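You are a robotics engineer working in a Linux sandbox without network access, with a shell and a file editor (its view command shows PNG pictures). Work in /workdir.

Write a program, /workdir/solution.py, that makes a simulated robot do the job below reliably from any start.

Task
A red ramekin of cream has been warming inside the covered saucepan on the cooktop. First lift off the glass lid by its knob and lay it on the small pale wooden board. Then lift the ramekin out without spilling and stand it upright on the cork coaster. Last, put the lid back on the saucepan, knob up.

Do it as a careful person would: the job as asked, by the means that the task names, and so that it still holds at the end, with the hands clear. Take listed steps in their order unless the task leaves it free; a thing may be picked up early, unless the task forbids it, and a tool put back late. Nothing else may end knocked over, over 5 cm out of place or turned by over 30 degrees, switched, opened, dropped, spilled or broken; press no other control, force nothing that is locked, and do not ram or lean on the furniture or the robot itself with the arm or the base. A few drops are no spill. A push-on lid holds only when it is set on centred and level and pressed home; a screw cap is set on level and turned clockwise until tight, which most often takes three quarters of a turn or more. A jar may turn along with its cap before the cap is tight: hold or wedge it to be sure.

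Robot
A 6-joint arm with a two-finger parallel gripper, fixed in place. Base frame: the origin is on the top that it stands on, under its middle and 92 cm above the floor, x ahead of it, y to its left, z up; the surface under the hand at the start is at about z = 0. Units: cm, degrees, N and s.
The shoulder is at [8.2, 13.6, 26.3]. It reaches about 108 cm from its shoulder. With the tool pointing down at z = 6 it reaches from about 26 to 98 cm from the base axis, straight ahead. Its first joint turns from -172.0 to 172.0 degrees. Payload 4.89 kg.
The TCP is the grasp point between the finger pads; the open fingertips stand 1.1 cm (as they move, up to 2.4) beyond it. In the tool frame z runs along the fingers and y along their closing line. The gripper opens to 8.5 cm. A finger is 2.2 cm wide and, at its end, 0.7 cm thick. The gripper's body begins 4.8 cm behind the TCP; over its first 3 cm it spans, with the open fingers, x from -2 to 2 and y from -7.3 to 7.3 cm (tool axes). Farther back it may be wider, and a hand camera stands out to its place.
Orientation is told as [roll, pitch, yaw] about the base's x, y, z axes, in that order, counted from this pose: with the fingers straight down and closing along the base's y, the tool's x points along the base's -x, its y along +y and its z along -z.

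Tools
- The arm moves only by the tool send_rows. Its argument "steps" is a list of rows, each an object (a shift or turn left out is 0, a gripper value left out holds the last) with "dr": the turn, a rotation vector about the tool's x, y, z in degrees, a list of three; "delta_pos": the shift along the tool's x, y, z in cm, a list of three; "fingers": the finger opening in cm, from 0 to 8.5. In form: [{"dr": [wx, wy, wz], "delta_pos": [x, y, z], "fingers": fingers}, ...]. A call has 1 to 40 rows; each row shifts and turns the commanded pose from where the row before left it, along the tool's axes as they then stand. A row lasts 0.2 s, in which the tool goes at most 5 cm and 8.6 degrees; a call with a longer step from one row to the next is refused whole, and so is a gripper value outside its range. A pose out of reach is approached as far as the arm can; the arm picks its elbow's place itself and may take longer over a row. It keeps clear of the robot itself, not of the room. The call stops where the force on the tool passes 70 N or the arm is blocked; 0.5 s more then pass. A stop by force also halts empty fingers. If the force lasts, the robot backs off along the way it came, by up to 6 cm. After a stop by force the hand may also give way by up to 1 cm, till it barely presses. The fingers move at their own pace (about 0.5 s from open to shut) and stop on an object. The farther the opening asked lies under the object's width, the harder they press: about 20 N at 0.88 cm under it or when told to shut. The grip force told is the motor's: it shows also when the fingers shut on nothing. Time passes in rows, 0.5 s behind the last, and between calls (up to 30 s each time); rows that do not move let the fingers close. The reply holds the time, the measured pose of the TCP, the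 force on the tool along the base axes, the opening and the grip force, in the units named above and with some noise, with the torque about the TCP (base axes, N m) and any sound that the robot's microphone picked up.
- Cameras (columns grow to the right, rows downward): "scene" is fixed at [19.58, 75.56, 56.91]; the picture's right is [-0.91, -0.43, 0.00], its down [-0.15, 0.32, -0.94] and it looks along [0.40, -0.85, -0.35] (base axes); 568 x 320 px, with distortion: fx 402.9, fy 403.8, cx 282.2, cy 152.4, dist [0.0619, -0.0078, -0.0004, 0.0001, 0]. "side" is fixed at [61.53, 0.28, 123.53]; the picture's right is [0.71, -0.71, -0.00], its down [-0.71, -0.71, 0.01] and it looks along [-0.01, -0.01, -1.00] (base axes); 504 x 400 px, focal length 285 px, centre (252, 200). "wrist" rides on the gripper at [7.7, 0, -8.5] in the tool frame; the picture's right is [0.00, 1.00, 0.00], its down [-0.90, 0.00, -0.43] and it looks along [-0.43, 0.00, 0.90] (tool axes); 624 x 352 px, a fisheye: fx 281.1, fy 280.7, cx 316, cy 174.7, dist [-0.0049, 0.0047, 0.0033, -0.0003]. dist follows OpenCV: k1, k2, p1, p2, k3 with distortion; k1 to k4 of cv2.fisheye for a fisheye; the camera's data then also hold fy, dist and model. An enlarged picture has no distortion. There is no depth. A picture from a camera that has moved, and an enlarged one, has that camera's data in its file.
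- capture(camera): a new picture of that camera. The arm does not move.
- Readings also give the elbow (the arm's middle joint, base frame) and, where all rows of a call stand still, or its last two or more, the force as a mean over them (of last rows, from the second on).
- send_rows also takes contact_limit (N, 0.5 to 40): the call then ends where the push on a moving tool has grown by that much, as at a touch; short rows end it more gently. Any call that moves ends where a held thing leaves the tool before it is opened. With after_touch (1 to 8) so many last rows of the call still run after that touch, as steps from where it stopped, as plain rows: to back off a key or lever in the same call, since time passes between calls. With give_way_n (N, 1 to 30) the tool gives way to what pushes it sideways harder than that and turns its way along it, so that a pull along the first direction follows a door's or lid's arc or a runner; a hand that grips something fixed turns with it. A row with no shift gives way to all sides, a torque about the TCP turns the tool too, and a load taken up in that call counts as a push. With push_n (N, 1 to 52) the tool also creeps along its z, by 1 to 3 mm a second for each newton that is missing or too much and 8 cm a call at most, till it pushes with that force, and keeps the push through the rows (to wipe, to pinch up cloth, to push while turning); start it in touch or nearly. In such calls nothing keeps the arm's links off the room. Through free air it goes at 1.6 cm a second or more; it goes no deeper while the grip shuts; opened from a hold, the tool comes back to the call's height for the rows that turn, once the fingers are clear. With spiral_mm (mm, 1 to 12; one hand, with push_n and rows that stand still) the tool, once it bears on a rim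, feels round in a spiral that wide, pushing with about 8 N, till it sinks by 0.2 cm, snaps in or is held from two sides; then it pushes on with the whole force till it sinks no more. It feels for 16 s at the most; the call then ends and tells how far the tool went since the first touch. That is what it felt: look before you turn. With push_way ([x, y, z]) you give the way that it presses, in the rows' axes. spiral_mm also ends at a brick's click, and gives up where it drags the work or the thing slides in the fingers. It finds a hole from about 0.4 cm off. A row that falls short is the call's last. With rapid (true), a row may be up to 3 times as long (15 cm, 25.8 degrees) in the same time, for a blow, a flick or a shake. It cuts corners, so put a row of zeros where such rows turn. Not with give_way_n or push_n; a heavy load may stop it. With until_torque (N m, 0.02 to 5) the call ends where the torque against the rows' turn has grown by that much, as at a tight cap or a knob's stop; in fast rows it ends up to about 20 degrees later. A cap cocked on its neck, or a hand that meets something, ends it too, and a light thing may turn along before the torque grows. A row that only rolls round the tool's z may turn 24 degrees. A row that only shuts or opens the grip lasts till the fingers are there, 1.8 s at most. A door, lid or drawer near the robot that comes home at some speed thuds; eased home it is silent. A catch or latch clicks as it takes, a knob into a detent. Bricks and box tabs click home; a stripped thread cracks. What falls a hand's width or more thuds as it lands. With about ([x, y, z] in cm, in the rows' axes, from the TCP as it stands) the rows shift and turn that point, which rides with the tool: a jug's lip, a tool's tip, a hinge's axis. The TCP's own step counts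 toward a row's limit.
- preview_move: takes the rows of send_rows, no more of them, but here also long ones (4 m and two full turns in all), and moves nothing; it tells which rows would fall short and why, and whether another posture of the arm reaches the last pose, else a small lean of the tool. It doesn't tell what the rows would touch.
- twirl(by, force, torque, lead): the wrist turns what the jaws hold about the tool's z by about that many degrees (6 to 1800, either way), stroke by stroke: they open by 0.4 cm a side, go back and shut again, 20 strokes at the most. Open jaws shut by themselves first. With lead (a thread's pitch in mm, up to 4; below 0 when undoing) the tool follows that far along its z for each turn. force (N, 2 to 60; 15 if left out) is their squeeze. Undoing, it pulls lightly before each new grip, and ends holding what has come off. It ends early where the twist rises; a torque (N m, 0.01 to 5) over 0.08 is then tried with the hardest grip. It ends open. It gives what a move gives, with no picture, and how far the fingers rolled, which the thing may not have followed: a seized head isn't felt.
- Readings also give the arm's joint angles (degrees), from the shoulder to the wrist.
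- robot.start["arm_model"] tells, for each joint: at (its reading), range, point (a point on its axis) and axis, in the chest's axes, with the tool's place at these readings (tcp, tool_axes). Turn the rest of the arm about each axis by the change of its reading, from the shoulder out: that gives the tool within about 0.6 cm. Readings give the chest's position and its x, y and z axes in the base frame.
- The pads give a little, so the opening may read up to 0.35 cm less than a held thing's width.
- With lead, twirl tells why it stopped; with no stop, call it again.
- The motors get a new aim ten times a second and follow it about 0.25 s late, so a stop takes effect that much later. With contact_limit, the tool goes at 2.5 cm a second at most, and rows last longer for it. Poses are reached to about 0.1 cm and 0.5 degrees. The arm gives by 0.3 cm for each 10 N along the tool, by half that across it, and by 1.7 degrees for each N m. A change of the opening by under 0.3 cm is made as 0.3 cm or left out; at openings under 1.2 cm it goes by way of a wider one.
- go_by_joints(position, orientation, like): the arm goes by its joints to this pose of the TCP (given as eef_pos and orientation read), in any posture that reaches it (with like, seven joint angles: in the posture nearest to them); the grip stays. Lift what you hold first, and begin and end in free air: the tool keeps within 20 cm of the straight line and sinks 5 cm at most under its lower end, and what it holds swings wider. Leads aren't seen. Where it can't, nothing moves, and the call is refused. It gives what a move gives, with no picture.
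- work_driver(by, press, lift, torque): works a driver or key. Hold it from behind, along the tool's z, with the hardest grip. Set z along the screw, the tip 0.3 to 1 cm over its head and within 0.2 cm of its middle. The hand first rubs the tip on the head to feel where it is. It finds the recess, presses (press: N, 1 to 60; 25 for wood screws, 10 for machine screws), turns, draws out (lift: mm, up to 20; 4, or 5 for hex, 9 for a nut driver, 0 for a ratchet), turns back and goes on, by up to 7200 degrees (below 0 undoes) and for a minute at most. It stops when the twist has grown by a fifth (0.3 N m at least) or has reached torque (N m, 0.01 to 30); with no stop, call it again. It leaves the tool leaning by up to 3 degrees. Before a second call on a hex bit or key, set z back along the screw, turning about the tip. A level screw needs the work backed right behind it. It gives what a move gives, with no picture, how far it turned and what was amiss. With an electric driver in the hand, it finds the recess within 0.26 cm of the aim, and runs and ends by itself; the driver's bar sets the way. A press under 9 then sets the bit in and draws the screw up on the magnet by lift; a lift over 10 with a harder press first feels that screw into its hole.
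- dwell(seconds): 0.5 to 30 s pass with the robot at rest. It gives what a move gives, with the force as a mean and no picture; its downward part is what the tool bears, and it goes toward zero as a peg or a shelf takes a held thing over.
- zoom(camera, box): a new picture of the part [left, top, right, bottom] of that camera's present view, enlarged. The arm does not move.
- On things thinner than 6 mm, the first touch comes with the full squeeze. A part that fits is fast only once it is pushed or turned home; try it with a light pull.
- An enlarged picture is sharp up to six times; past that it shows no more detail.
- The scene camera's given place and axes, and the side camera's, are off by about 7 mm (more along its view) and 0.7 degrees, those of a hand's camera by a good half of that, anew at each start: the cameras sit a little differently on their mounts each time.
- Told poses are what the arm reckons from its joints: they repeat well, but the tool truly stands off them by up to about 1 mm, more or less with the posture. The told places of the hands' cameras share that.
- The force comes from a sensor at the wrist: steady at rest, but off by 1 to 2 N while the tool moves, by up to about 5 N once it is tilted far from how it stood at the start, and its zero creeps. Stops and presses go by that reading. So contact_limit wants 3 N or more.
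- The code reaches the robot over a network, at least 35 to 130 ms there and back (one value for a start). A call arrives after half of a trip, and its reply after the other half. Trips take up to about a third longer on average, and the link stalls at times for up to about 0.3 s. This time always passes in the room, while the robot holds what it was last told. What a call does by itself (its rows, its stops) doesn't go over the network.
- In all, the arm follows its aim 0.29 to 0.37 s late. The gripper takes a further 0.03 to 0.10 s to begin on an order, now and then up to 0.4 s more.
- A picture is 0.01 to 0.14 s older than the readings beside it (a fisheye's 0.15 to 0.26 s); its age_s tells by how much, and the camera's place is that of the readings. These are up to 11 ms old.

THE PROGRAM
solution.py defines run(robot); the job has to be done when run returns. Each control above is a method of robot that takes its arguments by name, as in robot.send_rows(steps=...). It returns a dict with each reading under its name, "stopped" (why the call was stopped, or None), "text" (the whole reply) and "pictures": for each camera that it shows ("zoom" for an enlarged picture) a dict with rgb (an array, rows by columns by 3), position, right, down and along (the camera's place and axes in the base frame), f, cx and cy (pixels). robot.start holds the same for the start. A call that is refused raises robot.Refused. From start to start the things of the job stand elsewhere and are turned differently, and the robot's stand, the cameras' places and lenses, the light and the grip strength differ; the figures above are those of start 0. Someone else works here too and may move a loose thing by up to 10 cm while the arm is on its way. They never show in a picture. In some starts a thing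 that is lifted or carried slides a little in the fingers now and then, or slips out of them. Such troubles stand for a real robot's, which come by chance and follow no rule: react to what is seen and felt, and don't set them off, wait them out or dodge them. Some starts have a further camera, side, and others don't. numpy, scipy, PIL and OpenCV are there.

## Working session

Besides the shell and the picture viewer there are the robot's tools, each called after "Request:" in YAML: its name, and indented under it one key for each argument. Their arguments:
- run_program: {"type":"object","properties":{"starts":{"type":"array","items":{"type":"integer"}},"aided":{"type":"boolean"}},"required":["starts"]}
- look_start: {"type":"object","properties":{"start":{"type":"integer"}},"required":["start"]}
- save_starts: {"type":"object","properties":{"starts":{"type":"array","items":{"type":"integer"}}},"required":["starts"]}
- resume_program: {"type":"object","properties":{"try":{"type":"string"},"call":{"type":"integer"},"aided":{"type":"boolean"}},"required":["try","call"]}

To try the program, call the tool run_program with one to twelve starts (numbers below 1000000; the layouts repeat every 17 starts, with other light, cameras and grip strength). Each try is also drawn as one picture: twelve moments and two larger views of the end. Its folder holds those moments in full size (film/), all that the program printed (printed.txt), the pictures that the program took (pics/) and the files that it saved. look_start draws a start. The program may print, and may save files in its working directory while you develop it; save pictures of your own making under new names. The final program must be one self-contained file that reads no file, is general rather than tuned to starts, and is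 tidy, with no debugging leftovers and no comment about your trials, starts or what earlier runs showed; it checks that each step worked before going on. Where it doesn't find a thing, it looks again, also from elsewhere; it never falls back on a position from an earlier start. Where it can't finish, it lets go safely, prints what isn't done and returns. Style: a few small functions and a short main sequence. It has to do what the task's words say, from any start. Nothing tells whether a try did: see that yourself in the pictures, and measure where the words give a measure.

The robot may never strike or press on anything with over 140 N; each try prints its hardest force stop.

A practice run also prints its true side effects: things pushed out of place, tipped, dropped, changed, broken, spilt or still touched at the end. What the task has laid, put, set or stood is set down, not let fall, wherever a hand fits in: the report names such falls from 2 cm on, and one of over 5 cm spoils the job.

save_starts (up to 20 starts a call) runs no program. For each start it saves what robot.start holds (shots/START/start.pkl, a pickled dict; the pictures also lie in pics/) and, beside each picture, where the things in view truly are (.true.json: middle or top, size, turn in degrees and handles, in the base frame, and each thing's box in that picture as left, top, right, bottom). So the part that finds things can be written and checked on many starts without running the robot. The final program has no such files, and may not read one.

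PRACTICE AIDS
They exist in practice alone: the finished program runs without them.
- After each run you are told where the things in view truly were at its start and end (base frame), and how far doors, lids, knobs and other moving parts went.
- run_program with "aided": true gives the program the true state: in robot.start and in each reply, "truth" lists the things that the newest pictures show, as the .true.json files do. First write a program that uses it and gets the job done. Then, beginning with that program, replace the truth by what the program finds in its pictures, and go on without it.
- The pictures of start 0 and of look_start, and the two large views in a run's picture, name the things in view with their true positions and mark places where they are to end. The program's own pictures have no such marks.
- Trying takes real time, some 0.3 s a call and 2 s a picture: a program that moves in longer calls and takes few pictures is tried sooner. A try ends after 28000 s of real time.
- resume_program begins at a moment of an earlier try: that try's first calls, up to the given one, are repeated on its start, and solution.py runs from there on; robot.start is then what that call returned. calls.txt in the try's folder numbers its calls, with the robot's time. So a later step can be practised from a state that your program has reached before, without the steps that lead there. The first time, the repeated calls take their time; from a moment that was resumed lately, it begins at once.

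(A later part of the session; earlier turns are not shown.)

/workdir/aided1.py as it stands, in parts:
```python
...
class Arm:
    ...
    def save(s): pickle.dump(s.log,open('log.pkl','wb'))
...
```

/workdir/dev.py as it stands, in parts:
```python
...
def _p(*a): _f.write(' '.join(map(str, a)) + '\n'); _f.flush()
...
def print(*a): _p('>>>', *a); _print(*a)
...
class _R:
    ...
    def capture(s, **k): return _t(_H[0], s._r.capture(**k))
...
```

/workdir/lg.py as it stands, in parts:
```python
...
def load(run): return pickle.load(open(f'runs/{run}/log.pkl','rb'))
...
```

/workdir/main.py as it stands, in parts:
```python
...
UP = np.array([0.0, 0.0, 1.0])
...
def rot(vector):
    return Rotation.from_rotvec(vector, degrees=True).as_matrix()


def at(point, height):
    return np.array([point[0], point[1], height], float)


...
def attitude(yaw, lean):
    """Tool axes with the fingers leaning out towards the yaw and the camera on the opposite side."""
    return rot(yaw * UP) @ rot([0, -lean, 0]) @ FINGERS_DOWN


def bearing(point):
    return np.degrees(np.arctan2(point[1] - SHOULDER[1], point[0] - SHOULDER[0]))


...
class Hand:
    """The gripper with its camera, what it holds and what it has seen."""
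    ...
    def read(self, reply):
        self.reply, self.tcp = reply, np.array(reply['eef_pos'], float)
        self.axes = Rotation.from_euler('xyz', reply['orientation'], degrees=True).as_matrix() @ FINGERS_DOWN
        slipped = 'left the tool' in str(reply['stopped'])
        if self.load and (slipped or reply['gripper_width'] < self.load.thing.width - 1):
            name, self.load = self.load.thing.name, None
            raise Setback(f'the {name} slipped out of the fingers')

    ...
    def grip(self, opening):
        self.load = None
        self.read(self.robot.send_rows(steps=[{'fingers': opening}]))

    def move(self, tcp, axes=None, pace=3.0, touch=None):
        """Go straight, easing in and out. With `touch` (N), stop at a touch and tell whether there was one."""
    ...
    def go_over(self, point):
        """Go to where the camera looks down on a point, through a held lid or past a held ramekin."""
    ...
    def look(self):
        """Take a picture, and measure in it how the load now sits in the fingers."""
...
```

Request:
resume_program:
  try: "013_start27"
  call: 81
  aided: true

```text
start 27: the program crashed; ended at 150 s after 3 calls; force stops 0; side effects: saucepan lid was dropped, not set down; saucepan lid was let fall 26 cm into its place; picture: runs/014_start27/film.png
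truly, at the start (base frame, cm): saucepan lid middle [98.1, 13.7, 17.7], turned -45.0 degrees; wooden trivet middle [65.0, -4.2, 1.5], turned 149.0 degrees; ramekin middle [98.1, 13.7, 8.8], turned -45.0 degrees; cork coaster middle [47.2, -12.7, 0.4], turned -168.0 degrees; saucepan middle [103.9, 7.8, 11.1], turned -45.0 degrees
truly, at the end (base frame, cm): saucepan lid middle [73.7, 2.4, 5.3], turned -53.0 degrees; wooden trivet middle [64.9, -4.2, 1.5], turned 149.0 degrees; ramekin middle [46.8, -13.0, 2.9], turned -94.0 degrees; cork coaster middle [47.2, -12.7, 0.4], turned -168.0 degrees; saucepan middle [103.9, 7.8, 11.1], turned -45.0 degrees; microwave door middle [77.9, -18.5, 13.7], turned to 0.0 degrees (shut 0.0, open 95.0); right cooktop dial middle [80.8, 18.2, 5.5], turned to 0.0 degrees (shut 0.0, open 150.0); microwave time dial middle [60.8, -32.6, 14.0], turned to 0.0 degrees (shut 0.0, open 240.0); microwave stop button middle [63.2, -31.6, 6.0], slid to -0.0 (shut 0.0, open 0.3)
truly, parts that move: microwave time dial turns from 0 (shut) to 240 (open) degrees: 0 at the start, 0 to 0 on the way, 0 at the end; microwave door turns from 0 (shut) to 95 (open) degrees: 0 at the start, 0 to 0 on the way, 0 at the end; microwave stop button slides from 0 (shut) to 3 (open) mm: -0 at the start, -0 to -0 on the way, -0 at the end; microwave start button slides from 0 (shut) to 3 (open) mm: -0 at the start, -0 to -0 on the way, -0 at the end; air fryer temperature dial turns from 0 (shut) to 180 (open) degrees: 0 at the start, 0 to 0 on the way, 0 at the end; right cooktop dial turns from 0 (shut) to 150 (open) degrees: 0 at the start, 0 to 0 on the way, 0 at the end; left cooktop dial turns from 0 (shut) to 150 (open) degrees: 0 at the start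, 0 to 0 on the way, 0 at the end; towel drawer slides from 0 (shut) to 410 (open) mm: 0 at the start, 0 to 0 on the way, 0 at the end
Traceback (most recent call last):
  File "solution.py", line 628, in run
    hand.move(a + k * (b - a)); note()
    ~~~~~~~~~^^^^^^^^^^^^^^^^^
  File "solution.py", line 591, in _m
    try: return _move(self, tcp, axes, **kw)
                ~~~~~^^^^^^^^^^^^^^^^^^^^^^^
  File "solution.py", line 310, in move
    raise Trouble(f"the arm was {self.reply['stopped']}")
<run_path>.Trouble: the arm was stopped in row 3: the held thing left the tool; the commanded pose is now the measured one
```

```bash
cd /workdir; grep "in tool" runs/014_start27/dbg.txt | cut -c1-330
```

```text
   t 146.4 in tool [ 0.84 -0.06  3.31] 1 -55.0 4.09 28.5 [0.6, 0.9, -2.6] {'size': [18.0, 18.0, 5.8], 'foot_top_z': [28.5, 34.7], 'handles': [[64.3, -4.5, 33.9]]}
   t 147.7 in tool [ 0.86 -0.03  3.37] 1 -55.0 4.09 28.1 [0.6, 0.0, -3.0] {'size': [18.0, 18.0, 5.8], 'foot_top_z': [28.4, 34.7], 'handles': [[66.8, -3.1, 33.9]]}
   t 149.0 in tool [ 0.86 -0.08  3.34] 1 -55.0 4.09 28.3 [1.1, 0.2, -2.7] {'size': [18.0, 18.0, 5.8], 'foot_top_z': [28.5, 34.8], 'handles': [[69.3, -1.6, 33.9]]}
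```

```bash
cd /workdir; grep -B3 "left the tool" runs/0*/dbg.txt | grep -v "fit\|^--" | cut -c1-175 | tail -40; cat > dev4.py <<'E'

def run(robot):
    hand = Hand(robot)
    def note():
        t = _TR['saucepan lid']; _p('   t %.1f' % hand.reply['time_s'], hand.tcp.round(1), 'in tool', ((np.array(t['centre']) - hand.tcp) @ hand.axes).round(2), t['tilt'], t['yaw'], hand.reply['gripper_width'], hand.reply['grasp_force'], hand.reply['ft_force'])
    hand.move(hand.tcp, attitude(-4.4, 0))
    hand.move(np.array([64.3, -4.55, 8.74]), pace=0.5, touch=5)
    hand.grip(0)
    note()
    try:
      for b in (np.array([64.3, -4.55, 35.]), np.array([86., 8., 35.])):
        a = hand.tcp.copy()
        for k in np.linspace(0, 1, 9)[1:]:
            hand.move(a + k * (b - a)); note()
    except Trouble as e: _p(e); note()
E
cat main.py dev.py dev4.py > solution.py
```

```text
runs/004_start20/dbg.txt-grip 4.08 23.3 [-1.1, 0.1, 1.2] [0.17, -0.19, 0.04]
runs/004_start20/dbg.txt:mv [59.9  5.4 12. ] err [-0.03  0.01  0.03] F [0.0, -0.2, -0.1] w 0.0 elb 115.8 inhand [-0.   0.   6.1] tilt 0 stopped in row 5: the held thing left t
runs/004_start21/dbg.txt-grip 7.94 27.7 [-0.1, 0.4, 0.1] [-0.06, -0.01, 0.01]
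runs/004_start21/dbg.txt-mv [91.  20.7 12. ] err [0.06 0.05 0.01] F [-0.2, 0.1, -2.0] w 7.94 elb 41.8 inhand [ 0.1 -0.   0.9] tilt 0  
runs/004_start21/dbg.txt-[-0.3, 0.2, -1.83]
runs/004_start21/dbg.txt:mv [90.  20.6 21. ] err [ 0.14 -0.   -1.86] F [0.2, 0.3, -0.1] w 0.0 elb 40.7 inhand [-0.1  0.  10.3] tilt 0 stopped in row 6: the held thing left the
runs/004_start28/dbg.txt-grip 7.92 25.6 [0.0, -0.1, 0.3] [0.03, 0.03, -0.02]
runs/004_start28/dbg.txt-mv [91.  20.8 12. ] err [-0.03  0.   -0.06] F [-0.9, -0.5, -2.1] w 7.92 elb 42.1 inhand [0.1 0.1 0.9] tilt 0  
runs/004_start28/dbg.txt-[-1.05, -0.47, -2.24]
runs/004_start28/dbg.txt:mv [90.  20.7 21. ] err [-0.04  0.05 -0.21] F [-0.6, 0.3, -0.7] w 0.0 elb 40.3 inhand [ 0.4 -0.2 12. ] tilt 0 stopped in row 7: the held thing left th
runs/004_start29/dbg.txt-mv [62.1  2.4 14. ] err [-0.08  0.02 -0.02] F [0.7, 0.3, -0.1] w 8.52 elb 112.8   
runs/004_start29/dbg.txt-mv [62.1  2.4  8.8] err [-0.04 -0.01  0.04] F [0.7, 0.5, -0.3] w 8.52 elb 114.5   
runs/004_start29/dbg.txt-grip 4.05 26.5 [-0.4, 0.9, 2.1] [-0.33, 0.46, -0.13]
runs/004_start29/dbg.txt:mv [62.1  2.4 12. ] err [0.04 0.   0.  ] F [1.0, 0.2, -0.4] w 0.0 elb 113.4 inhand [ 0.5 -0.8  6.1] tilt 0 stopped in row 5: the held thing left the t
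runs/007_start20/dbg.txt-mv t87 [87.2 24.3  9.7] ori [-0.1, 0.2, 16.4] err [ 0.04  0.02 -0.05] F [0.3, -0.3, 0.2] T [0.05, 0.05, 0.0] w 8.52 elb 49.3  
runs/007_start20/dbg.txt-grip 0 8.13 24.1 [-0.3, -0.1, 0.1]
runs/007_start20/dbg.txt-mv t91 [87.3 24.3 12.6] ori [0.1, 0.1, 16.4] err [ 0.02  0.01 -0.02] F [0.0, -0.1, -1.8] T  w 8.13 elb 48.3  
runs/007_start20/dbg.txt:mv t93 [86.5 24.1 35. ] ori [0.2, 0.0, 16.4] err [ 0.32  0.07 -9.83] F [-0.1, 0.0, 0.3] T  w 0.0 elb 39.6 stopped in row 7: the held thing left the to
runs/009_start23/dbg.txt-mv t136 [72.4 -3.5  8.8] ori [0.1, -14.2, -3.0] err [-0.02  0.   -0.01] F [0.4, -0.6, -0.2] T [0.09, 0.04, 0.04] w 8.53 elb 105.6  
runs/009_start23/dbg.txt-grip 0 4.03 38.3 [-0.2, -0.3, 2.6]
runs/009_start23/dbg.txt-mv t140 [72.3 -3.5 11.8] ori [0.1, -14.1, -3.0] err [ 0.06  0.01 -0.03] F [0.4, -0.3, -4.2] T  w 4.03 elb 105.0  
runs/009_start23/dbg.txt:mv t142 [72.4 -3.5 35. ] ori [-0.3, -14.0, -2.9] err [ -0.06   0.07 -15.42] F [0.2, 0.5, -1.1] T  w 0.0 elb 102.1 stopped in row 5: the held thing lef
runs/009_start27/dbg.txt-mv t129 [64.7 -4.5  8.7] ori [0.1, -13.0, -4.4] err [ 0.04 -0.05 -0.02] F [0.7, 0.6, 0.7] T [-0.07, 0.12, 0.0] w 8.51 elb 118.0  
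runs/009_start27/dbg.txt-grip 0 4.03 27.4 [0.1, 0.7, 0.4]
runs/009_start27/dbg.txt-mv t133 [64.7 -4.5 11.8] ori [0.0, -12.9, -4.4] err [0.   0.01 0.  ] F [0.3, 0.1, -3.3] T  w 4.09 elb 117.4  
runs/009_start27/dbg.txt:mv t135 [64.7 -4.5 35. ] ori [-0.1, -13.1, -4.4] err [-0.09  0.07 -8.3 ] F [0.4, 0.4, -0.2] T  w 0.0 elb 109.6 stopped in row 8: the held thing left t
runs/009_start45/dbg.txt-mv t132 [57.6  2.9  8.7] ori [0.0, -1.4, 2.9] err [-0.03 -0.01  0.01] F [-0.2, 0.0, 0.1] T [0.0, -0.03, 0.0] w 8.51 elb 121.8  
runs/009_start45/dbg.txt-grip 0 4.03 21.1 [-1.3, 0.3, 1.4]
runs/009_start45/dbg.txt-mv t136 [57.6  2.9 11.7] ori [0.0, -1.3, 2.9] err [0.02 0.   0.03] F [0.1, -0.3, -3.5] T  w 4.03 elb 120.8  
runs/009_start45/dbg.txt:mv t138 [57.6  2.9 35. ] ori [0.3, -1.3, 2.9] err [ 0.04 -0.03 -8.93] F [-0.1, -0.1, -0.7] T  w 0.0 elb 111.6 stopped in row 8: the held thing left th
runs/013_start27/dbg.txt-mv t143 [64.4 -4.6 16.8] ori [0.1, -13.1, -4.4] err [-0.03  0.02  0.02] F [0.4, 0.3, -4.4] T  w 4.09 elb 116.3  
runs/013_start27/dbg.txt-mv t146 [64.4 -4.6 35. ] ori [0.1, -13.1, -4.4] err [0.02 0.01 0.03] F [0.6, 0.9, -2.6] T  w 4.09 elb 102.2  
runs/013_start27/dbg.txt:mv t149 [94.4 12.9 35. ] ori [0.0, -13.1, 1.2] err [-16.45  -9.5    0.  ] F [0.9, 0.4, 0.2] T  w 0.0 elb 79.0 stopped in row 9: the held thing left th
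runs/013_start45/dbg.txt-mv t88 [91.2 20.8 12.7] ori [-0.1, -0.1, 13.8] err [-0.03  0.   -0.01] F [-0.4, -0.2, -2.9] T  w 8.09 elb 37.8  
runs/013_start45/dbg.txt-mv t91 [91.1 20.8 16.7] ori [-0.1, -0.1, 13.8] err [0.01 0.03 0.  ] F [-0.3, -0.2, -2.6] T  w 8.09 elb 34.8  
runs/013_start45/dbg.txt:mv t93 [87.7 20.  35. ] ori [0.0, 0.0, 13.8] err [ 1.31  0.27 -6.42] F [0.0, -0.2, -0.3] T  w 0.0 elb 29.5 stopped in row 7: the held thing left the t
runs/014_start27/dbg.txt-mv t149 [69.4 -1.6 35. ] ori [0.1, -13.1, -4.4] err [0.02 0.01 0.04] F [1.1, 0.2, -2.7] T  w 4.09 elb 94.6  
runs/014_start27/dbg.txt-   t 149.0 in tool [ 0.86 -0.08  3.34] 1 -55.0 4.09 28.3 [1.1, 0.2, -2.7] {'size': [18.0, 18.0, 5.8], 'foot_top_z': [28.5, 34.8], 'handles': [[69.3, -
runs/014_start27/dbg.txt-   !! saucepan lid [69.3, -1.7, 31.6] -> [73.7, 2.5, 5.1] -54.0 14
runs/014_start27/dbg.txt:mv t150 [71.9 -0.2 35. ] ori [0.0, -13.0, -4.4] err [ 0.03 -0.01  0.02] F [0.0, 0.4, 0.3] T  w 0.0 elb 90.2 stopped in row 3: the held thing left the 
```

Request:
resume_program:
  try: "013_start27"
  call: 75
  aided: true

```text
start 27: the program ran to its end; ended at 154 s after 13 calls; force stops 0; side effects: saucepan lid was dropped, not set down; saucepan lid was let fall 26 cm into its place; picture: runs/015_start27/film.png
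truly, at the start (base frame, cm): saucepan lid middle [98.1, 13.7, 17.7], turned -45.0 degrees; wooden trivet middle [65.0, -4.2, 1.5], turned 149.0 degrees; ramekin middle [98.1, 13.7, 8.8], turned -45.0 degrees; cork coaster middle [47.2, -12.7, 0.4], turned -168.0 degrees; saucepan middle [103.9, 7.8, 11.1], turned -45.0 degrees
truly, at the end (base frame, cm): saucepan lid middle [71.2, 2.6, 5.4], turned -55.0 degrees; wooden trivet middle [65.1, -4.4, 1.5], turned 149.0 degrees; ramekin middle [46.8, -13.0, 2.9], turned -94.0 degrees; cork coaster middle [47.2, -12.7, 0.4], turned -168.0 degrees; saucepan middle [103.9, 7.8, 11.1], turned -45.0 degrees; microwave door middle [77.9, -18.5, 13.7], turned to 0.0 degrees (shut 0.0, open 95.0); right cooktop dial middle [80.8, 18.2, 5.5], turned to 0.0 degrees (shut 0.0, open 150.0); microwave time dial middle [60.8, -32.6, 14.0], turned to 0.0 degrees (shut 0.0, open 240.0); microwave stop button middle [63.2, -31.6, 6.0], slid to -0.0 (shut 0.0, open 0.3); microwave middle [85.5, -33.2, 13.0], turned -135.0 degrees
truly, parts that move: microwave time dial turns from 0 (shut) to 240 (open) degrees: 0 at the start, 0 to 0 on the way, 0 at the end; microwave door turns from 0 (shut) to 95 (open) degrees: 0 at the start, 0 to 0 on the way, 0 at the end; microwave stop button slides from 0 (shut) to 3 (open) mm: -0 at the start, -0 to -0 on the way, -0 at the end; microwave start button slides from 0 (shut) to 3 (open) mm: -0 at the start, -0 to -0 on the way, -0 at the end; air fryer temperature dial turns from 0 (shut) to 180 (open) degrees: 0 at the start, 0 to 0 on the way, 0 at the end; right cooktop dial turns from 0 (shut) to 150 (open) degrees: 0 at the start, 0 to 0 on the way, 0 at the end; left cooktop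 dial turns from 0 (shut) to 150 (open) degrees: 0 at the start, 0 to 0 on the way, 0 at the end; towel drawer slides from 0 (shut) to 410 (open) mm: 0 at the start, 0 to 0 on the way, 0 at the end
```

```bash
cd /workdir; grep "in tool" runs/015_start27/dbg.txt | cut -c1-330
```

```text
   t 140.4 [64.3 -4.5  8.8] in tool [-0.01  0.01  2.86] 0 -58.0 4.09 28.5 [-0.9, 1.5, 0.8]
   t 141.7 [64.3 -4.5 12. ] in tool [-0.06  0.05  2.81] 0 -58.0 4.09 28.9 [0.5, 0.3, -3.2]
   t 143.1 [64.3 -4.5 15.4] in tool [-0.04  0.    2.87] 0 -58.0 4.09 28.8 [-0.4, 0.1, -4.4]
   t 144.4 [64.2 -4.5 18.5] in tool [-0.07  0.12  3.34] 2 -55.0 4.09 28.4 [0.0, 1.0, -3.1]
   t 145.7 [64.3 -4.6 21.9] in tool [-0.1   0.07  3.28] 2 -55.0 4.09 28.0 [0.2, 0.8, -4.5]
   t 147.0 [64.3 -4.6 25.2] in tool [-0.02  0.06  3.36] 2 -55.0 4.09 29.3 [-0.1, 0.7, -3.4]
   t 148.3 [64.3 -4.5 28.4] in tool [-0.08  0.06  3.33] 2 -55.0 4.09 28.5 [0.0, 0.9, -3.5]
   t 149.7 [64.3 -4.6 31.7] in tool [-0.01  0.06  3.34] 2 -55.0 4.09 29.2 [0.4, 0.3, -3.4]
   t 151.0 [64.3 -4.6 35. ] in tool [-0.04  0.08  3.27] 2 -55.0 4.09 28.6 [0.8, 0.8, -2.9]
   t 152.3 [67. -3. 35.] in tool [-0.01  0.11  3.32] 2 -55.0 4.09 28.4 [0.2, 0.1, -3.4]
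   t 153.9 [69.7 -1.4 34.9] in tool [-1.22  4.04 29.42] 13 -55.0 0.0 24.8 [0.3, -0.1, -0.9]
```

```bash
cd /workdir; grep -n "" runs/013_start17/calls.txt | sed -n 50,58p; cat > dev4.py <<'E'

def run(robot):
    hand = Hand(robot)
    def note():
        t = _TR['ramekin']; _p('   t %.1f' % hand.reply['time_s'], hand.tcp.round(1), t, hand.reply['gripper_width'], hand.reply['text'][-200:].replace('\n', ' '))
    hand.move(np.array([38., -20., 35.]))
    hand.move(np.array([38., -20., HH])); note()
    hand.grip(8.5); hand.read(robot.dwell(seconds=1.5)); note()
    hand.move(np.array([38., -20., 20])); hand.look()
E
(cat main.py dev.py dev4.py; echo "HH = 35.") > solution.py
```

```text
50:50 83.5 s send_rows
51:51 87.0 s send_rows
52:52 88.7 s send_rows
53:53 90.7 s send_rows
54:54 90.8 s capture
55:55 93.2 s send_rows
56:56 96.1 s send_rows
57:57 104.2 s send_rows
58:58 104.3 s capture
```

Request:
resume_program:
  try: "013_start17"
  call: 58
  aided: true

```text
start 17: the program ran to its end; ended at 113 s after 6 calls; force stops 0; side effects: ramekin was dropped, not set down; something was spilt; picture: runs/016_start17/film.png
truly, at the start (base frame, cm): saucepan lid middle [91.0, 20.8, 17.7], turned -45.0 degrees; wooden trivet middle [51.3, -10.7, 1.5], turned -168.0 degrees; ramekin middle [91.0, 20.8, 8.8], turned -45.0 degrees; cork coaster middle [33.8, -26.9, 0.4], turned 179.0 degrees; saucepan middle [96.9, 14.9, 11.1], turned -45.0 degrees; microwave time dial middle [53.7, -25.6, 14.0], turned to 0.0 degrees (shut 0.0, open 240.0); microwave door middle [70.9, -11.4, 13.7], turned to 0.0 degrees (shut 0.0, open 95.0); microwave stop button middle [56.1, -24.5, 6.0], slid to -0.0 (shut 0.0, open 0.3); microwave start button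 middle [52.7, -27.9, 6.0], slid to -0.0 (shut 0.0, open 0.3); air fryer temperature dial middle [51.6, -45.5, 27.9], turned to 0.0 degrees (shut 0.0, open 180.0)
truly, at the end (base frame, cm): saucepan lid middle [51.2, -10.9, 5.9], turned -74.0 degrees; wooden trivet middle [51.3, -10.6, 1.5], turned -168.0 degrees; ramekin middle [39.1, -16.7, 3.7], turned -95.0 degrees; cork coaster middle [33.1, -28.1, 0.4], turned 178.0 degrees; saucepan middle [96.9, 14.9, 11.1], turned -45.0 degrees; microwave time dial middle [53.7, -25.6, 14.0], turned to 0.0 degrees (shut 0.0, open 240.0); microwave start button middle [52.7, -27.9, 6.0], slid to -0.0 (shut 0.0, open 0.3); microwave stop button middle [56.1, -24.5, 6.0], slid to -0.0 (shut 0.0, open 0.3); air fryer basket middle [44.8, -44.7, 6.7], slid to 0.0 (shut 0.0, open 19.0); air fryer temperature dial middle [51.6, -45.5, 27.9], turned to 0.0 degrees (shut 0.0, open 180.0); air fryer middle [49.5, -49.5, 14.9], turned -135.0 degrees; air fryer time dial middle [45.5, -51.6, 27.9], turned to 0.0 degrees (shut 0.0, open 180.0); microwave door middle [70.9, -11.4, 13.7], turned to 0.0 degrees (shut 0.0, open 95.0); microwave middle [78.4, -26.1, 13.0], turned -135.0 degrees; wine glass middle [38.6, -63.3, 13.1], turned -45.0 degrees
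truly, parts that move: microwave time dial turns from 0 (shut) to 240 (open) degrees: 0 at the start, 0 to 0 on the way, 0 at the end; microwave door turns from 0 (shut) to 95 (open) degrees: 0 at the start, 0 to 0 on the way, 0 at the end; microwave stop button slides from 0 (shut) to 3 (open) mm: -0 at the start, -0 to -0 on the way, -0 at the end; microwave start button slides from 0 (shut) to 3 (open) mm: -0 at the start, -0 to -0 on the way, -0 at the end; air fryer temperature dial turns from 0 (shut) to 180 (open) degrees: 0 at the start, 0 to 0 on the way, 0 at the end; air fryer time dial turns from 0 (shut) to 180 (open) degrees: 0 at the start, 0 to 0 on the way, 0 at the end; air fryer basket slides from 0 (shut) to 190 (open) mm: 0 at the start, 0 to 0 on the way, 0 at the end; right cooktop dial turns from 0 (shut) to 150 (open) degrees: 0 at the start, 0 to 0 on the way, 0 at the end
```

```bash
cd /workdir; (cat main.py dev.py dev4.py; echo "HH = 22.") > solution.py
```

```text
(no output)
```

Request:
resume_program:
  try: "013_start17"
  call: 58
  aided: true

```text
start 17: the program ran to its end; ended at 113 s after 6 calls; force stops 0; side effects: spilled 24 ml or g; ramekin was dropped, not set down; something was spilt; picture: runs/017_start17/film.png
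truly, at the start (base frame, cm): saucepan lid middle [91.0, 20.8, 17.7], turned -45.0 degrees; wooden trivet middle [51.3, -10.7, 1.5], turned -168.0 degrees; ramekin middle [91.0, 20.8, 8.8], turned -45.0 degrees; cork coaster middle [33.8, -26.9, 0.4], turned 179.0 degrees; saucepan middle [96.9, 14.9, 11.1], turned -45.0 degrees; microwave time dial middle [53.7, -25.6, 14.0], turned to 0.0 degrees (shut 0.0, open 240.0); microwave door middle [70.9, -11.4, 13.7], turned to 0.0 degrees (shut 0.0, open 95.0); microwave stop button middle [56.1, -24.5, 6.0], slid to -0.0 (shut 0.0, open 0.3); microwave start button middle [52.7, -27.9, 6.0], slid to -0.0 (shut 0.0, open 0.3); air fryer temperature dial middle [51.6, -45.5, 27.9], turned to 0.0 degrees (shut 0.0, open 180.0)
truly, at the end (base frame, cm): saucepan lid middle [51.2, -10.9, 5.9], turned -74.0 degrees; wooden trivet middle [51.3, -10.7, 1.5], turned -168.0 degrees; ramekin middle [38.1, -27.8, 2.7], turned 12.0 degrees; cork coaster middle [32.3, -29.4, 0.4], turned 172.0 degrees; saucepan middle [96.9, 14.9, 11.1], turned -45.0 degrees; microwave time dial middle [53.7, -25.6, 14.0], turned to 0.0 degrees (shut 0.0, open 240.0); microwave start button middle [52.7, -27.9, 6.0], slid to -0.0 (shut 0.0, open 0.3); microwave stop button middle [56.1, -24.5, 6.0], slid to -0.0 (shut 0.0, open 0.3); air fryer basket middle [44.8, -44.7, 6.7], slid to 0.0 (shut 0.0, open 19.0); air fryer temperature dial middle [51.6, -45.5, 27.9], turned to 0.0 degrees (shut 0.0, open 180.0); air fryer middle [49.5, -49.5, 14.9], turned -135.0 degrees; air fryer time dial middle [45.5, -51.6, 27.9], turned to 0.0 degrees (shut 0.0, open 180.0); microwave door middle [70.9, -11.4, 13.7], turned to 0.0 degrees (shut 0.0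, open 95.0); microwave middle [78.4, -26.1, 13.0], turned -135.0 degrees; wine glass middle [38.6, -63.3, 13.1], turned -45.0 degrees
truly, parts that move: microwave time dial turns from 0 (shut) to 240 (open) degrees: 0 at the start, 0 to 0 on the way, 0 at the end; microwave door turns from 0 (shut) to 95 (open) degrees: 0 at the start, 0 to 0 on the way, 0 at the end; microwave stop button slides from 0 (shut) to 3 (open) mm: -0 at the start, -0 to -0 on the way, -0 at the end; microwave start button slides from 0 (shut) to 3 (open) mm: -0 at the start, -0 to -0 on the way, -0 at the end; air fryer temperature dial turns from 0 (shut) to 180 (open) degrees: 0 at the start, 0 to 0 on the way, 0 at the end; air fryer time dial turns from 0 (shut) to 180 (open) degrees: 0 at the start, 0 to 0 on the way, 0 at the end; air fryer basket slides from 0 (shut) to 190 (open) mm: 0 at the start, 0 to 0 on the way, 0 at the end
```

```bash
cd /workdir; (cat main.py dev.py dev4.py; echo "HH = 14.") > solution.py
```

```text
(no output)
```

Request:
resume_program:
  try: "013_start17"
  call: 58
  aided: true

```text
start 17: the program ran to its end; ended at 114 s after 6 calls; force stops 0; side effects: ramekin was dropped, not set down; picture: runs/018_start17/film.png
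truly, at the start (base frame, cm): saucepan lid middle [91.0, 20.8, 17.7], turned -45.0 degrees; wooden trivet middle [51.3, -10.7, 1.5], turned -168.0 degrees; ramekin middle [91.0, 20.8, 8.8], turned -45.0 degrees; cork coaster middle [33.8, -26.9, 0.4], turned 179.0 degrees; saucepan middle [96.9, 14.9, 11.1], turned -45.0 degrees; microwave time dial middle [53.7, -25.6, 14.0], turned to 0.0 degrees (shut 0.0, open 240.0); microwave door middle [70.9, -11.4, 13.7], turned to 0.0 degrees (shut 0.0, open 95.0); microwave stop button middle [56.1, -24.5, 6.0], slid to -0.0 (shut 0.0, open 0.3); microwave start button middle [52.7, -27.9, 6.0], slid to -0.0 (shut 0.0, open 0.3); air fryer temperature dial middle [51.6, -45.5, 27.9], turned to 0.0 degrees (shut 0.0, open 180.0)
truly, at the end (base frame, cm): saucepan lid middle [51.2, -10.9, 5.9], turned -74.0 degrees; wooden trivet middle [51.3, -10.7, 1.5], turned -168.0 degrees; ramekin middle [37.8, -20.2, 2.1], turned -95.0 degrees; cork coaster middle [32.9, -28.3, 0.4], turned 176.0 degrees; saucepan middle [96.9, 14.9, 11.1], turned -45.0 degrees; microwave time dial middle [53.7, -25.6, 14.0], turned to 0.0 degrees (shut 0.0, open 240.0); microwave start button middle [52.7, -27.9, 6.0], slid to -0.0 (shut 0.0, open 0.3); microwave stop button middle [56.1, -24.5, 6.0], slid to -0.0 (shut 0.0, open 0.3); air fryer basket middle [44.8, -44.7, 6.7], slid to 0.0 (shut 0.0, open 19.0); air fryer temperature dial middle [51.6, -45.5, 27.9], turned to 0.0 degrees (shut 0.0, open 180.0); air fryer middle [49.5, -49.5, 14.9], turned -135.0 degrees; air fryer time dial middle [45.5, -51.6, 27.9], turned to 0.0 degrees (shut 0.0, open 180.0); microwave door middle [70.9, -11.4, 13.7], turned to 0.0 degrees (shut 0.0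, open 95.0); microwave middle [78.4, -26.1, 13.0], turned -135.0 degrees; wine glass middle [38.6, -63.3, 13.1], turned -45.0 degrees
truly, parts that move: microwave time dial turns from 0 (shut) to 240 (open) degrees: 0 at the start, 0 to 0 on the way, 0 at the end; microwave door turns from 0 (shut) to 95 (open) degrees: 0 at the start, 0 to 0 on the way, 0 at the end; microwave stop button slides from 0 (shut) to 3 (open) mm: -0 at the start, -0 to -0 on the way, -0 at the end; microwave start button slides from 0 (shut) to 3 (open) mm: -0 at the start, -0 to -0 on the way, -0 at the end; air fryer temperature dial turns from 0 (shut) to 180 (open) degrees: 0 at the start, 0 to 0 on the way, 0 at the end; air fryer time dial turns from 0 (shut) to 180 (open) degrees: 0 at the start, 0 to 0 on the way, 0 at the end; air fryer basket slides from 0 (shut) to 190 (open) mm: 0 at the start, 0 to 0 on the way, 0 at the end
```

```bash
cd /workdir; grep -h "   t " runs/01[678]_start17/dbg.txt | cut -c1-330; python3 - <<'E'
from PIL import Image
import glob
o=Image.new('RGB',(1248,704))
for i,r in enumerate(sorted(glob.glob('runs/01[678]_start17'))):
    f=sorted(glob.glob(r+'/pics/*wrist.png'))[-1]; print(f)
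    o.paste(Image.open(f),(624*(i%2),352*(i//2)))
o.save('v.png')
E
```

```text
   t 107.5 [ 38. -20.  35.] {'name': 'ramekin', 'centre': [38.0, -19.8, 34.2], 'size': [8.2, 8.0, 4.2], 'yaw': -96.0, 'tilt': 3, 'foot_top_z': [31.8, 36.6]} 7.92 , 90.2, -8.3] elbow: [-1.4, 10.91, 66.7] joints allow a turn about the tool's z of: [180.0, -160.0] chest position: [-0.02, 0.01, 26.28] chest axes: [[1.0, 0.0, 0.0], [
   t 110.7 [ 38. -20.  35.] {'name': 'ramekin', 'centre': [39.1, -16.7, 3.7], 'size': [8.2, 8.0, 4.2], 'yaw': -95.0, 'tilt': 28, 'foot_top_z': [-0.6, 8.0]} 8.52 p_force: 0.2 joint angles: [-52.6, -18.0, 0.0, 119.1, 101.1, 90.2, -8.3] elbow: [-1.4, 10.91, 66.7] chest position: [-0.02, 0.01, 26.28] chest axes: [[1.0, 0.0, 0.0], [0
   t 108.5 [ 38. -20.  22.] {'name': 'ramekin', 'centre': [38.0, -19.9, 20.3], 'size': [8.2, 8.0, 4.2], 'yaw': -96.0, 'tilt': 3, 'foot_top_z': [17.9, 22.6]} 7.96 1, 90.2, -8.4] elbow: [2.2, 6.09, 68.21] joints allow a turn about the tool's z of: [180.0, -160.0] chest position: [-0.02, 0.01, 26.28] chest axes: [[1.0, 0.0, 0.0], [
   t 111.8 [ 38. -20.  22.] {'name': 'ramekin', 'centre': [38.1, -27.8, 2.7], 'size': [8.2, 8.0, 4.2], 'yaw': 12.0, 'tilt': 9, 'foot_top_z': [-0.1, 5.5]} 8.52 asp_force: 0.2 joint angles: [-52.7, -9.7, 0.0, 133.8, 124.1, 90.2, -8.4] elbow: [2.2, 6.09, 68.21] chest position: [-0.02, 0.01, 26.28] chest axes: [[1.0, 0.0, 0.0], [0.0
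   t 109.3 [ 38. -20.  14.] {'name': 'ramekin', 'centre': [38.0, -19.9, 13.3], 'size': [8.2, 8.0, 4.2], 'yaw': -96.0, 'tilt': 3, 'foot_top_z': [10.9, 15.6]} 7.92 , 90.2, -8.3] elbow: [7.0, -0.21, 68.81] joints allow a turn about the tool's z of: [180.0, -160.0] chest position: [-0.02, 0.01, 26.28] chest axes: [[1.0, 0.0, 0.0], [
   t 112.6 [ 38. -20.  14.] {'name': 'ramekin', 'centre': [37.8, -20.2, 2.1], 'size': [8.2, 8.0, 4.2], 'yaw': -95.0, 'tilt': 0, 'foot_top_z': [0.0, 4.2]} 8.52 asp_force: 0.2 joint angles: [-52.6, 1.1, 0.0, 140.2, 141.3, 90.2, -8.3] elbow: [7.0, -0.21, 68.81] chest position: [-0.02, 0.01, 26.28] chest axes: [[1.0, 0.0, 0.0], [0.0
runs/016_start17/pics/081_wrist.png
runs/017_start17/pics/082_wrist.png
runs/018_start17/pics/082_wrist.png
```

View /workdir/v.png

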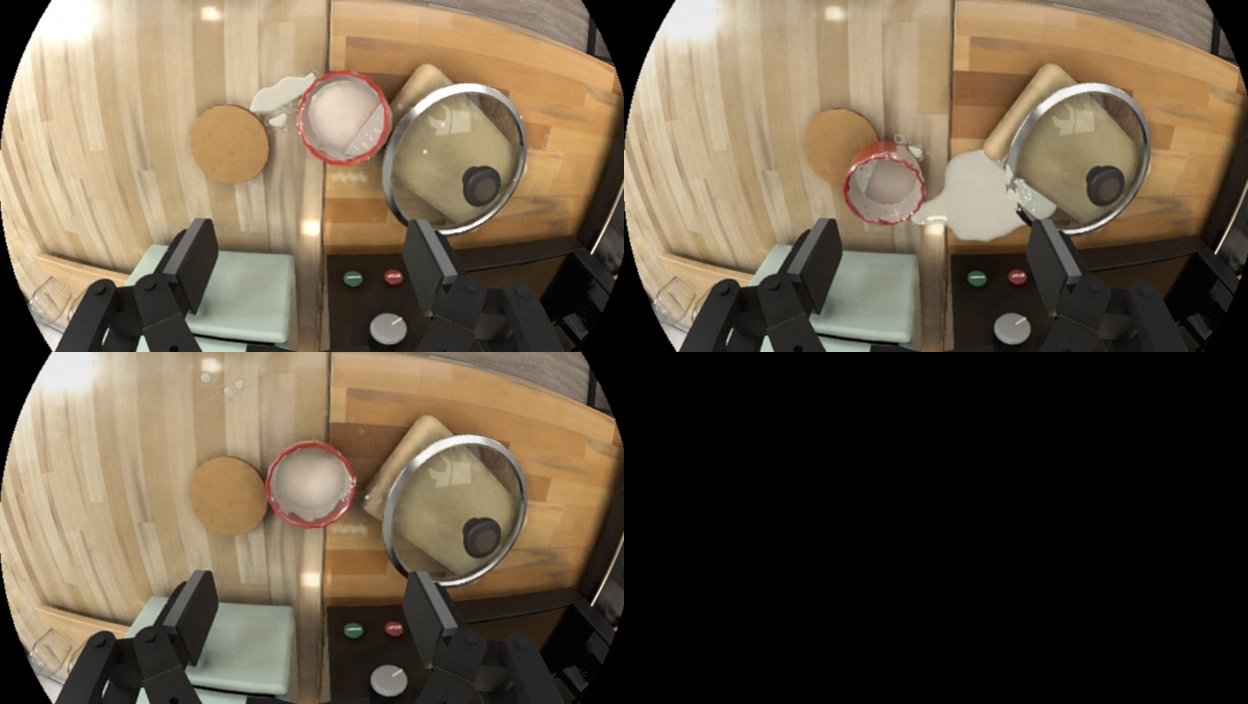

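```bash
cd /workdir; cat > dev4.py <<'E'

def run(robot):
    hand = Hand(robot)
    hand.read(robot.capture(camera='wrist'))
    out = []
    def shot(tag):
        r = robot.capture(camera='wrist'); hand.read(r); out.append((tag, r['pictures']['wrist'], hand.tcp, hand.axes, dict(_TR)))
    def lid():
        t = _TR['saucepan lid']; c, k = np.array(t['centre']), np.array(t['handles'][0]); n = (k - c) / np.linalg.norm(k - c)
        if t['tilt'] < 2: n = UP
        return k, n, t['tilt']
    lean = 0
    try:
      for spot in SPOTS:
        hand.move(at(hand.tcp, 30))
        hand.move(at(spot, 30), attitude(bearing(spot), 0))
        hand.move(np.array(spot, float)); hand.grip(8.5); hand.read(robot.dwell(seconds=1.0))
        hand.move(at(hand.tcp, 35)); shot('rise')
        k, n, tl = lid(); _p('lid', k, n, tl)
        hand.go_over(k); shot('over')
        k, n, tl = lid()
        if tl > 40: break
        axes = rot(np.degrees(np.cross(UP, n))) @ attitude(bearing(k), 0)
        hand.move(k + 4 * UP, attitude(bearing(k), 0)); shot('hover')
        hand.move(k + 4 * UP, axes); shot('aligned')
        hand.move(k + 0.45 * n, pace=0.5, touch=5); hand.grip(0)
        hand.move(hand.tcp + 4 * UP, pace=1); shot('held')
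        _p('after', lid(), hand.reply['gripper_width'])
    except Trouble as e: _p(e)
    _pk.dump(out, open('shots.pkl', 'wb'))
E
(cat main.py dev.py dev4.py; echo "SPOTS = [(58, 1, 13), (79, 6, 16), (70, -9, 13), (60, -11, 14), (87, 17, 24)]") > solution.py; grep -n "" runs/013_start17/calls.txt | sed -n 68,82p; grep "Done: stand" -A12 runs/013_start17/dbg.txt | cut -c1-100
```

```text
68:68 123.5 s send_rows
69:69 123.6 s capture
70:70 124.6 s send_rows
71:71 127.9 s send_rows
72:72 128.0 s capture
73:73 132.0 s send_rows
74:74 132.1 s capture
75:75 133.7 s send_rows
76:76 136.8 s send_rows
77:77 138.6 s send_rows
78:78 140.7 s send_rows
79:79 140.8 s capture
80:80 143.5 s send_rows
81:81 146.4 s send_rows
82:82 152.1 s send_rows
>>> Done: stand the ramekin on the coaster.
grip 8.5 8.52 0.0 [1.0, -0.3, 1.0]
mv t128 [ 47.8 -10.2  35. ] ori [0.4, 0.0, -13.7] err [0.01 0.02 0.06] F [0.2, -0.2, 0.1] T  w 8.52 
  fit  lid reach 12 z 35 score 0.86 [ 51.28 -11.18   4.03] tilt [-0.1 -0.4]  ERR [ 0.08 -0.28 -0.17]
mv t132 [ 51.3 -11.2  12.1] ori [-0.2, -1.0, -13.8] err [-0.05 -0.14  0.03] F [0.2, -0.9, 0.6] T  w 
  fit  lid reach 2.5 z 12 score 0.82 [ 51.23 -11.01   4.19] tilt [-0.5 -0.9]  ERR [ 0.03 -0.11 -0.01
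mv t134 [ 51.2 -11.   12.2] ori [-0.2, -1.0, -13.8] err [ 0.03 -0.04 -0.02] F [0.2, -0.8, 0.0] T  w 
mv t137 [ 51.2 -11.    8.7] ori [-0.2, -1.0, -13.8] err [0.05 0.01 0.03] F [0.0, 0.3, 0.6] T [-0.03,
grip 0 4.04 28.7 [0.2, 0.4, 1.1]
mv t141 [ 51.2 -11.   12.8] ori [-0.2, -1.0, -13.8] err [ 0.    0.01 -0.05] F [0.1, 0.1, -3.5] T  w 
  fit held lid reach 1.5 z 13 score 0.65 [ 51.24 -11.     8.22] tilt [-0.3 -0.2] intool [ 0.03 -0.03
mv t144 [ 51.2 -10.9  16.7] ori [-0.2, -1.0, -13.8] err [0.04 0.   0.07] F [0.6, 0.5, -3.2] T  w 4.0
mv t146 [ 51.2 -10.9  35. ] ori [-0.2, -1.0, -13.8] err [-0.13  0.07 -0.05] F [0.6, 0.2, -3.4] T  w 
```

```bash
cd /workdir; (cat main.py dev.py dev4.py; echo "SPOTS = [(53, -1, 12), (61.5, -6, 12), (74, 11, 16), (42, -11, 12), (71, 9, 15), (87, 17.5, 22)]") > solution.py
```

```text
(no output)
```

Request:
resume_program:
  try: "013_start17"
  call: 79
  aided: true

```text
start 17: the program crashed; ended at 141 s after 1 calls; force stops 0; side effects: saucepan lid is still touched; picture: runs/019_start17/film.png
truly, at the start (base frame, cm): saucepan lid middle [91.0, 20.8, 17.7], turned -45.0 degrees; wooden trivet middle [51.3, -10.7, 1.5], turned -168.0 degrees; ramekin middle [91.0, 20.8, 8.8], turned -45.0 degrees; cork coaster middle [33.8, -26.9, 0.4], turned 179.0 degrees; saucepan middle [96.9, 14.9, 11.1], turned -45.0 degrees; microwave time dial middle [53.7, -25.6, 14.0], turned to 0.0 degrees (shut 0.0, open 240.0); microwave door middle [70.9, -11.4, 13.7], turned to 0.0 degrees (shut 0.0, open 95.0); microwave stop button middle [56.1, -24.5, 6.0], slid to -0.0 (shut 0.0, open 0.3); microwave start button middle [52.7, -27.9, 6.0], slid to -0.0 (shut 0.0, open 0.3); air fryer temperature dial middle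 [51.6, -45.5, 27.9], turned to 0.0 degrees (shut 0.0, open 180.0)
truly, at the end (base frame, cm): saucepan lid middle [51.2, -10.9, 9.4], turned -74.0 degrees; wooden trivet middle [51.3, -10.7, 1.5], turned -168.0 degrees; ramekin middle [33.4, -27.0, 2.9], turned -96.0 degrees; cork coaster middle [33.8, -26.9, 0.4], turned 179.0 degrees; saucepan middle [96.9, 14.9, 11.1], turned -45.0 degrees; microwave time dial middle [53.7, -25.6, 14.0], turned to 0.0 degrees (shut 0.0, open 240.0); microwave stop button middle [56.1, -24.5, 6.0], slid to -0.0 (shut 0.0, open 0.3); microwave start button middle [52.7, -27.9, 6.0], slid to -0.0 (shut 0.0, open 0.3); microwave door middle [70.9, -11.4, 13.7], turned to 0.0 degrees (shut 0.0, open 95.0); microwave middle [78.4, -26.1, 13.0], turned -135.0 degrees; air fryer basket middle [44.8, -44.7, 6.7], slid to 0.0 (shut 0.0, open 19.0); air fryer temperature dial middle [51.6, -45.5, 27.9], turned to 0.0 degrees (shut 0.0, open 180.0); air fryer middle [49.5, -49.5, 14.9], turned -135.0 degrees; right cooktop dial middle [73.7, 25.3, 5.5], turned to 0.0 degrees (shut 0.0, open 150.0); air fryer time dial middle [45.5, -51.6, 27.9], turned to 0.0 degrees (shut 0.0, open 180.0)
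truly, parts that move: microwave time dial turns from 0 (shut) to 240 (open) degrees: 0 at the start, 0 to 0 on the way, 0 at the end; microwave door turns from 0 (shut) to 95 (open) degrees: 0 at the start, 0 to 0 on the way, 0 at the end; microwave stop button slides from 0 (shut) to 3 (open) mm: -0 at the start, -0 to -0 on the way, -0 at the end; microwave start button slides from 0 (shut) to 3 (open) mm: -0 at the start, -0 to -0 on the way, -0 at the end; air fryer temperature dial turns from 0 (shut) to 180 (open) degrees: 0 at the start, 0 to 0 on the way, 0 at the end; air fryer time dial turns from 0 (shut) to 180 (open) degrees: 0 at the start, 0 to 0 on the way, 0 at the end; air fryer basket slides from 0 (shut) to 190 (open) mm: 0 at the start, 0 to 0 on the way, 0 at the end; right cooktop dial turns from 0 (shut) to 150 (open) degrees: 0 at the start, 0 to 0 on the way, 0 at the end
Traceback (most recent call last):
  File "solution.py", line 623, in run
    hand.read(robot.capture(camera='wrist'))
    ~~~~~~~~~^^^^^^^^^^^^^^^^^^^^^^^^^^^^^^^
  File "solution.py", line 579, in _r
    _t(self, reply); return _read(self, reply)
                            ~~~~~^^^^^^^^^^^^^
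  File "solution.py", line 282, in read
    self.reply, self.tcp = reply, np.array(reply['eef_pos'], float)
                                           ~~~~~^^^^^^^^^^^
KeyError: 'eef_pos'
```

```bash
cd /workdir; grep "^lid\|^after\|stopped" runs/019_start17/dbg.txt | cut -c1-200; python3 - <<'E'
from PIL import Image
import pickle
S=pickle.load(open('runs/019_start17/shots.pkl','rb'))
S=[s for s in S if s[0] in('over','aligned')]
o=Image.new('RGB',(416*4,235*3))
for i,s in enumerate(S[:12]): o.paste(Image.fromarray(s[1]['rgb']).resize((416,235)),(416*(i%4),235*(i//4)))
o.save('v.png')
E
```

```text
Traceback (most recent call last):
  File "<stdin>", line 3, in <module>
FileNotFoundError: [Errno 2] No such file or directory: 'runs/019_start17/shots.pkl'
```

View /workdir/v.png

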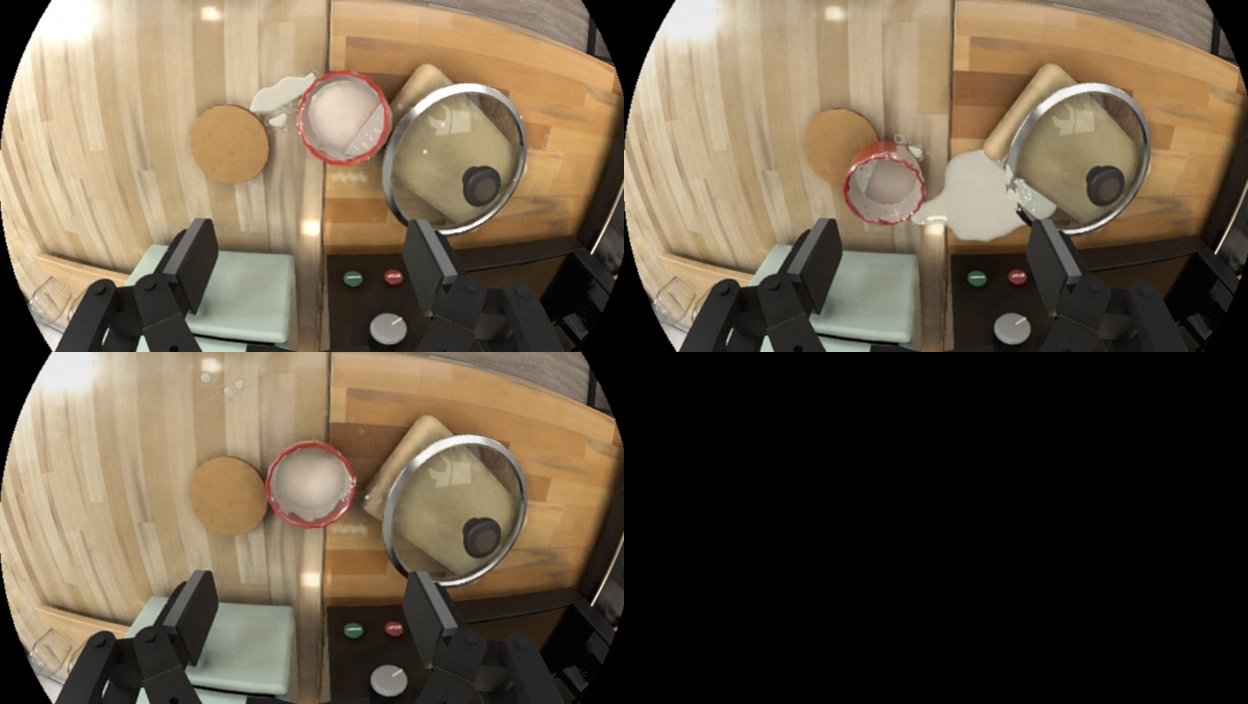

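```bash
cd /workdir; sed -i "s/^    hand.read(robot.capture(camera='wrist'))/    _t(hand, robot.capture(camera='wrist'))/; s/r = robot.capture(camera='wrist'); hand.read(r);/r = robot.capture(camera='wrist'); _t(hand, r);/" dev4.py; (cat main.py dev.py dev4.py; echo "SPOTS = [(53, -1, 12), (61.5, -6, 12), (74, 11, 16), (42, -11, 12), (71, 9, 15), (87, 17.5, 22)]") > solution.py; rm v.png
```

```text
(no output)
```

Request:
resume_program:
  try: "013_start17"
  call: 79
  aided: true

```text
start 17: the program ran to its end; ended at 257 s after 68 calls; force stops 0; side effects: none; picture: runs/020_start17/film.png
truly, at the start (base frame, cm): saucepan lid middle [91.0, 20.8, 17.7], turned -45.0 degrees; wooden trivet middle [51.3, -10.7, 1.5], turned -168.0 degrees; ramekin middle [91.0, 20.8, 8.8], turned -45.0 degrees; cork coaster middle [33.8, -26.9, 0.4], turned 179.0 degrees; saucepan middle [96.9, 14.9, 11.1], turned -45.0 degrees; microwave time dial middle [53.7, -25.6, 14.0], turned to 0.0 degrees (shut 0.0, open 240.0); microwave door middle [70.9, -11.4, 13.7], turned to 0.0 degrees (shut 0.0, open 95.0); microwave stop button middle [56.1, -24.5, 6.0], slid to -0.0 (shut 0.0, open 0.3); microwave start button middle [52.7, -27.9, 6.0], slid to -0.0 (shut 0.0, open 0.3); air fryer temperature dial middle [51.6, -45.5, 27.9], turned to 0.0 degrees (shut 0.0, open 180.0)
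truly, at the end (base frame, cm): saucepan lid middle [38.6, -11.6, 5.2], turned -84.0 degrees; wooden trivet middle [51.3, -10.7, 1.5], turned -168.0 degrees; ramekin middle [33.4, -27.0, 2.9], turned -96.0 degrees; cork coaster middle [33.8, -26.9, 0.4], turned 179.0 degrees; saucepan middle [96.9, 14.9, 11.1], turned -45.0 degrees; microwave time dial middle [53.7, -25.6, 14.0], turned to 0.0 degrees (shut 0.0, open 240.0); microwave door middle [70.9, -11.4, 13.7], turned to 0.0 degrees (shut 0.0, open 95.0); air fryer basket middle [44.8, -44.7, 6.7], slid to 0.0 (shut 0.0, open 19.0); air fryer temperature dial middle [51.6, -45.5, 27.9], turned to 0.0 degrees (shut 0.0, open 180.0); air fryer middle [49.5, -49.5, 14.9], turned -135.0 degrees; microwave middle [78.4, -26.1, 13.0], turned -135.0 degrees; air fryer time dial middle [45.5, -51.6, 27.9], turned to 0.0 degrees (shut 0.0, open 180.0)
truly, parts that move: microwave time dial turns from 0 (shut) to 240 (open) degrees: 0 at the start, 0 to 0 on the way, 0 at the end; microwave door turns from 0 (shut) to 95 (open) degrees: 0 at the start, 0 to 0 on the way, 0 at the end; microwave stop button slides from 0 (shut) to 3 (open) mm: -0 at the start, -0 to -0 on the way, -0 at the end; microwave start button slides from 0 (shut) to 3 (open) mm: -0 at the start, -0 to -0 on the way, -0 at the end; air fryer temperature dial turns from 0 (shut) to 180 (open) degrees: 0 at the start, 0 to 0 on the way, 0 at the end; air fryer basket slides from 0 (shut) to 190 (open) mm: 0 at the start, 0 to 0 on the way, 0 at the end; right cooktop dial turns from 0 (shut) to 150 (open) degrees: 0 at the start, 0 to 0 on the way, 0 at the end; air fryer time dial turns from 0 (shut) to 180 (open) degrees: 0 at the start, 0 to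 0 on the way, 0 at the end
```

```bash
cd /workdir; grep "^lid\|^after\|stopped" runs/020_start17/dbg.txt | cut -c1-200; python3 - <<'E'
from PIL import Image
import pickle
S=pickle.load(open('runs/020_start17/shots.pkl','rb'))
S=[s for s in S if s[0] in('over','aligned')]
o=Image.new('RGB',(356*4,200*3))
for i,s in enumerate(S[:12]): o.paste(Image.fromarray(s[1]['rgb']).resize((356,200)),(356*(i%4),200*(i//4)))
o.save('v.png')
E
```

```text
lid [52.5  0.8  7.1] [-0.0438108   0.26286477  0.9638375 ] 15
after (array([52.4,  0.7, 11.1]), array([-0.08466675,  0.21166688,  0.97366764]), 15) 4.04
lid [64.6 -4.6  7.2] [0.26211122 0.08737041 0.96107446] 16
after (array([64.7, -4.6, 11.2]), array([0.29091007, 0.04155858, 0.95584738]), 16) 4.04
lid [69.5  7.5  8.3] [-0.33537745 -0.33537745  0.8803658 ] 27
after (array([69.5,  7.5, 12.2]), array([-0.2974015 , -0.33988743,  0.89220451]), 27) 4.04
lid [ 38.5 -12.1   7.6] [-0.3020723  -0.08630637  0.94937007] 19
mv t257 [ 38.3 -12.1  12. ] ori [10.7, -14.1, -21.7] err [-0.03  0.01 -0.01] F [0.1, -0.1, -0.8] T  w 0.0 elb 155.7 stopped in row 7: the held thing left the tool; the commande 
the arm was stopped in row 7: the held thing left the tool; the commanded pose is now the measured one
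```

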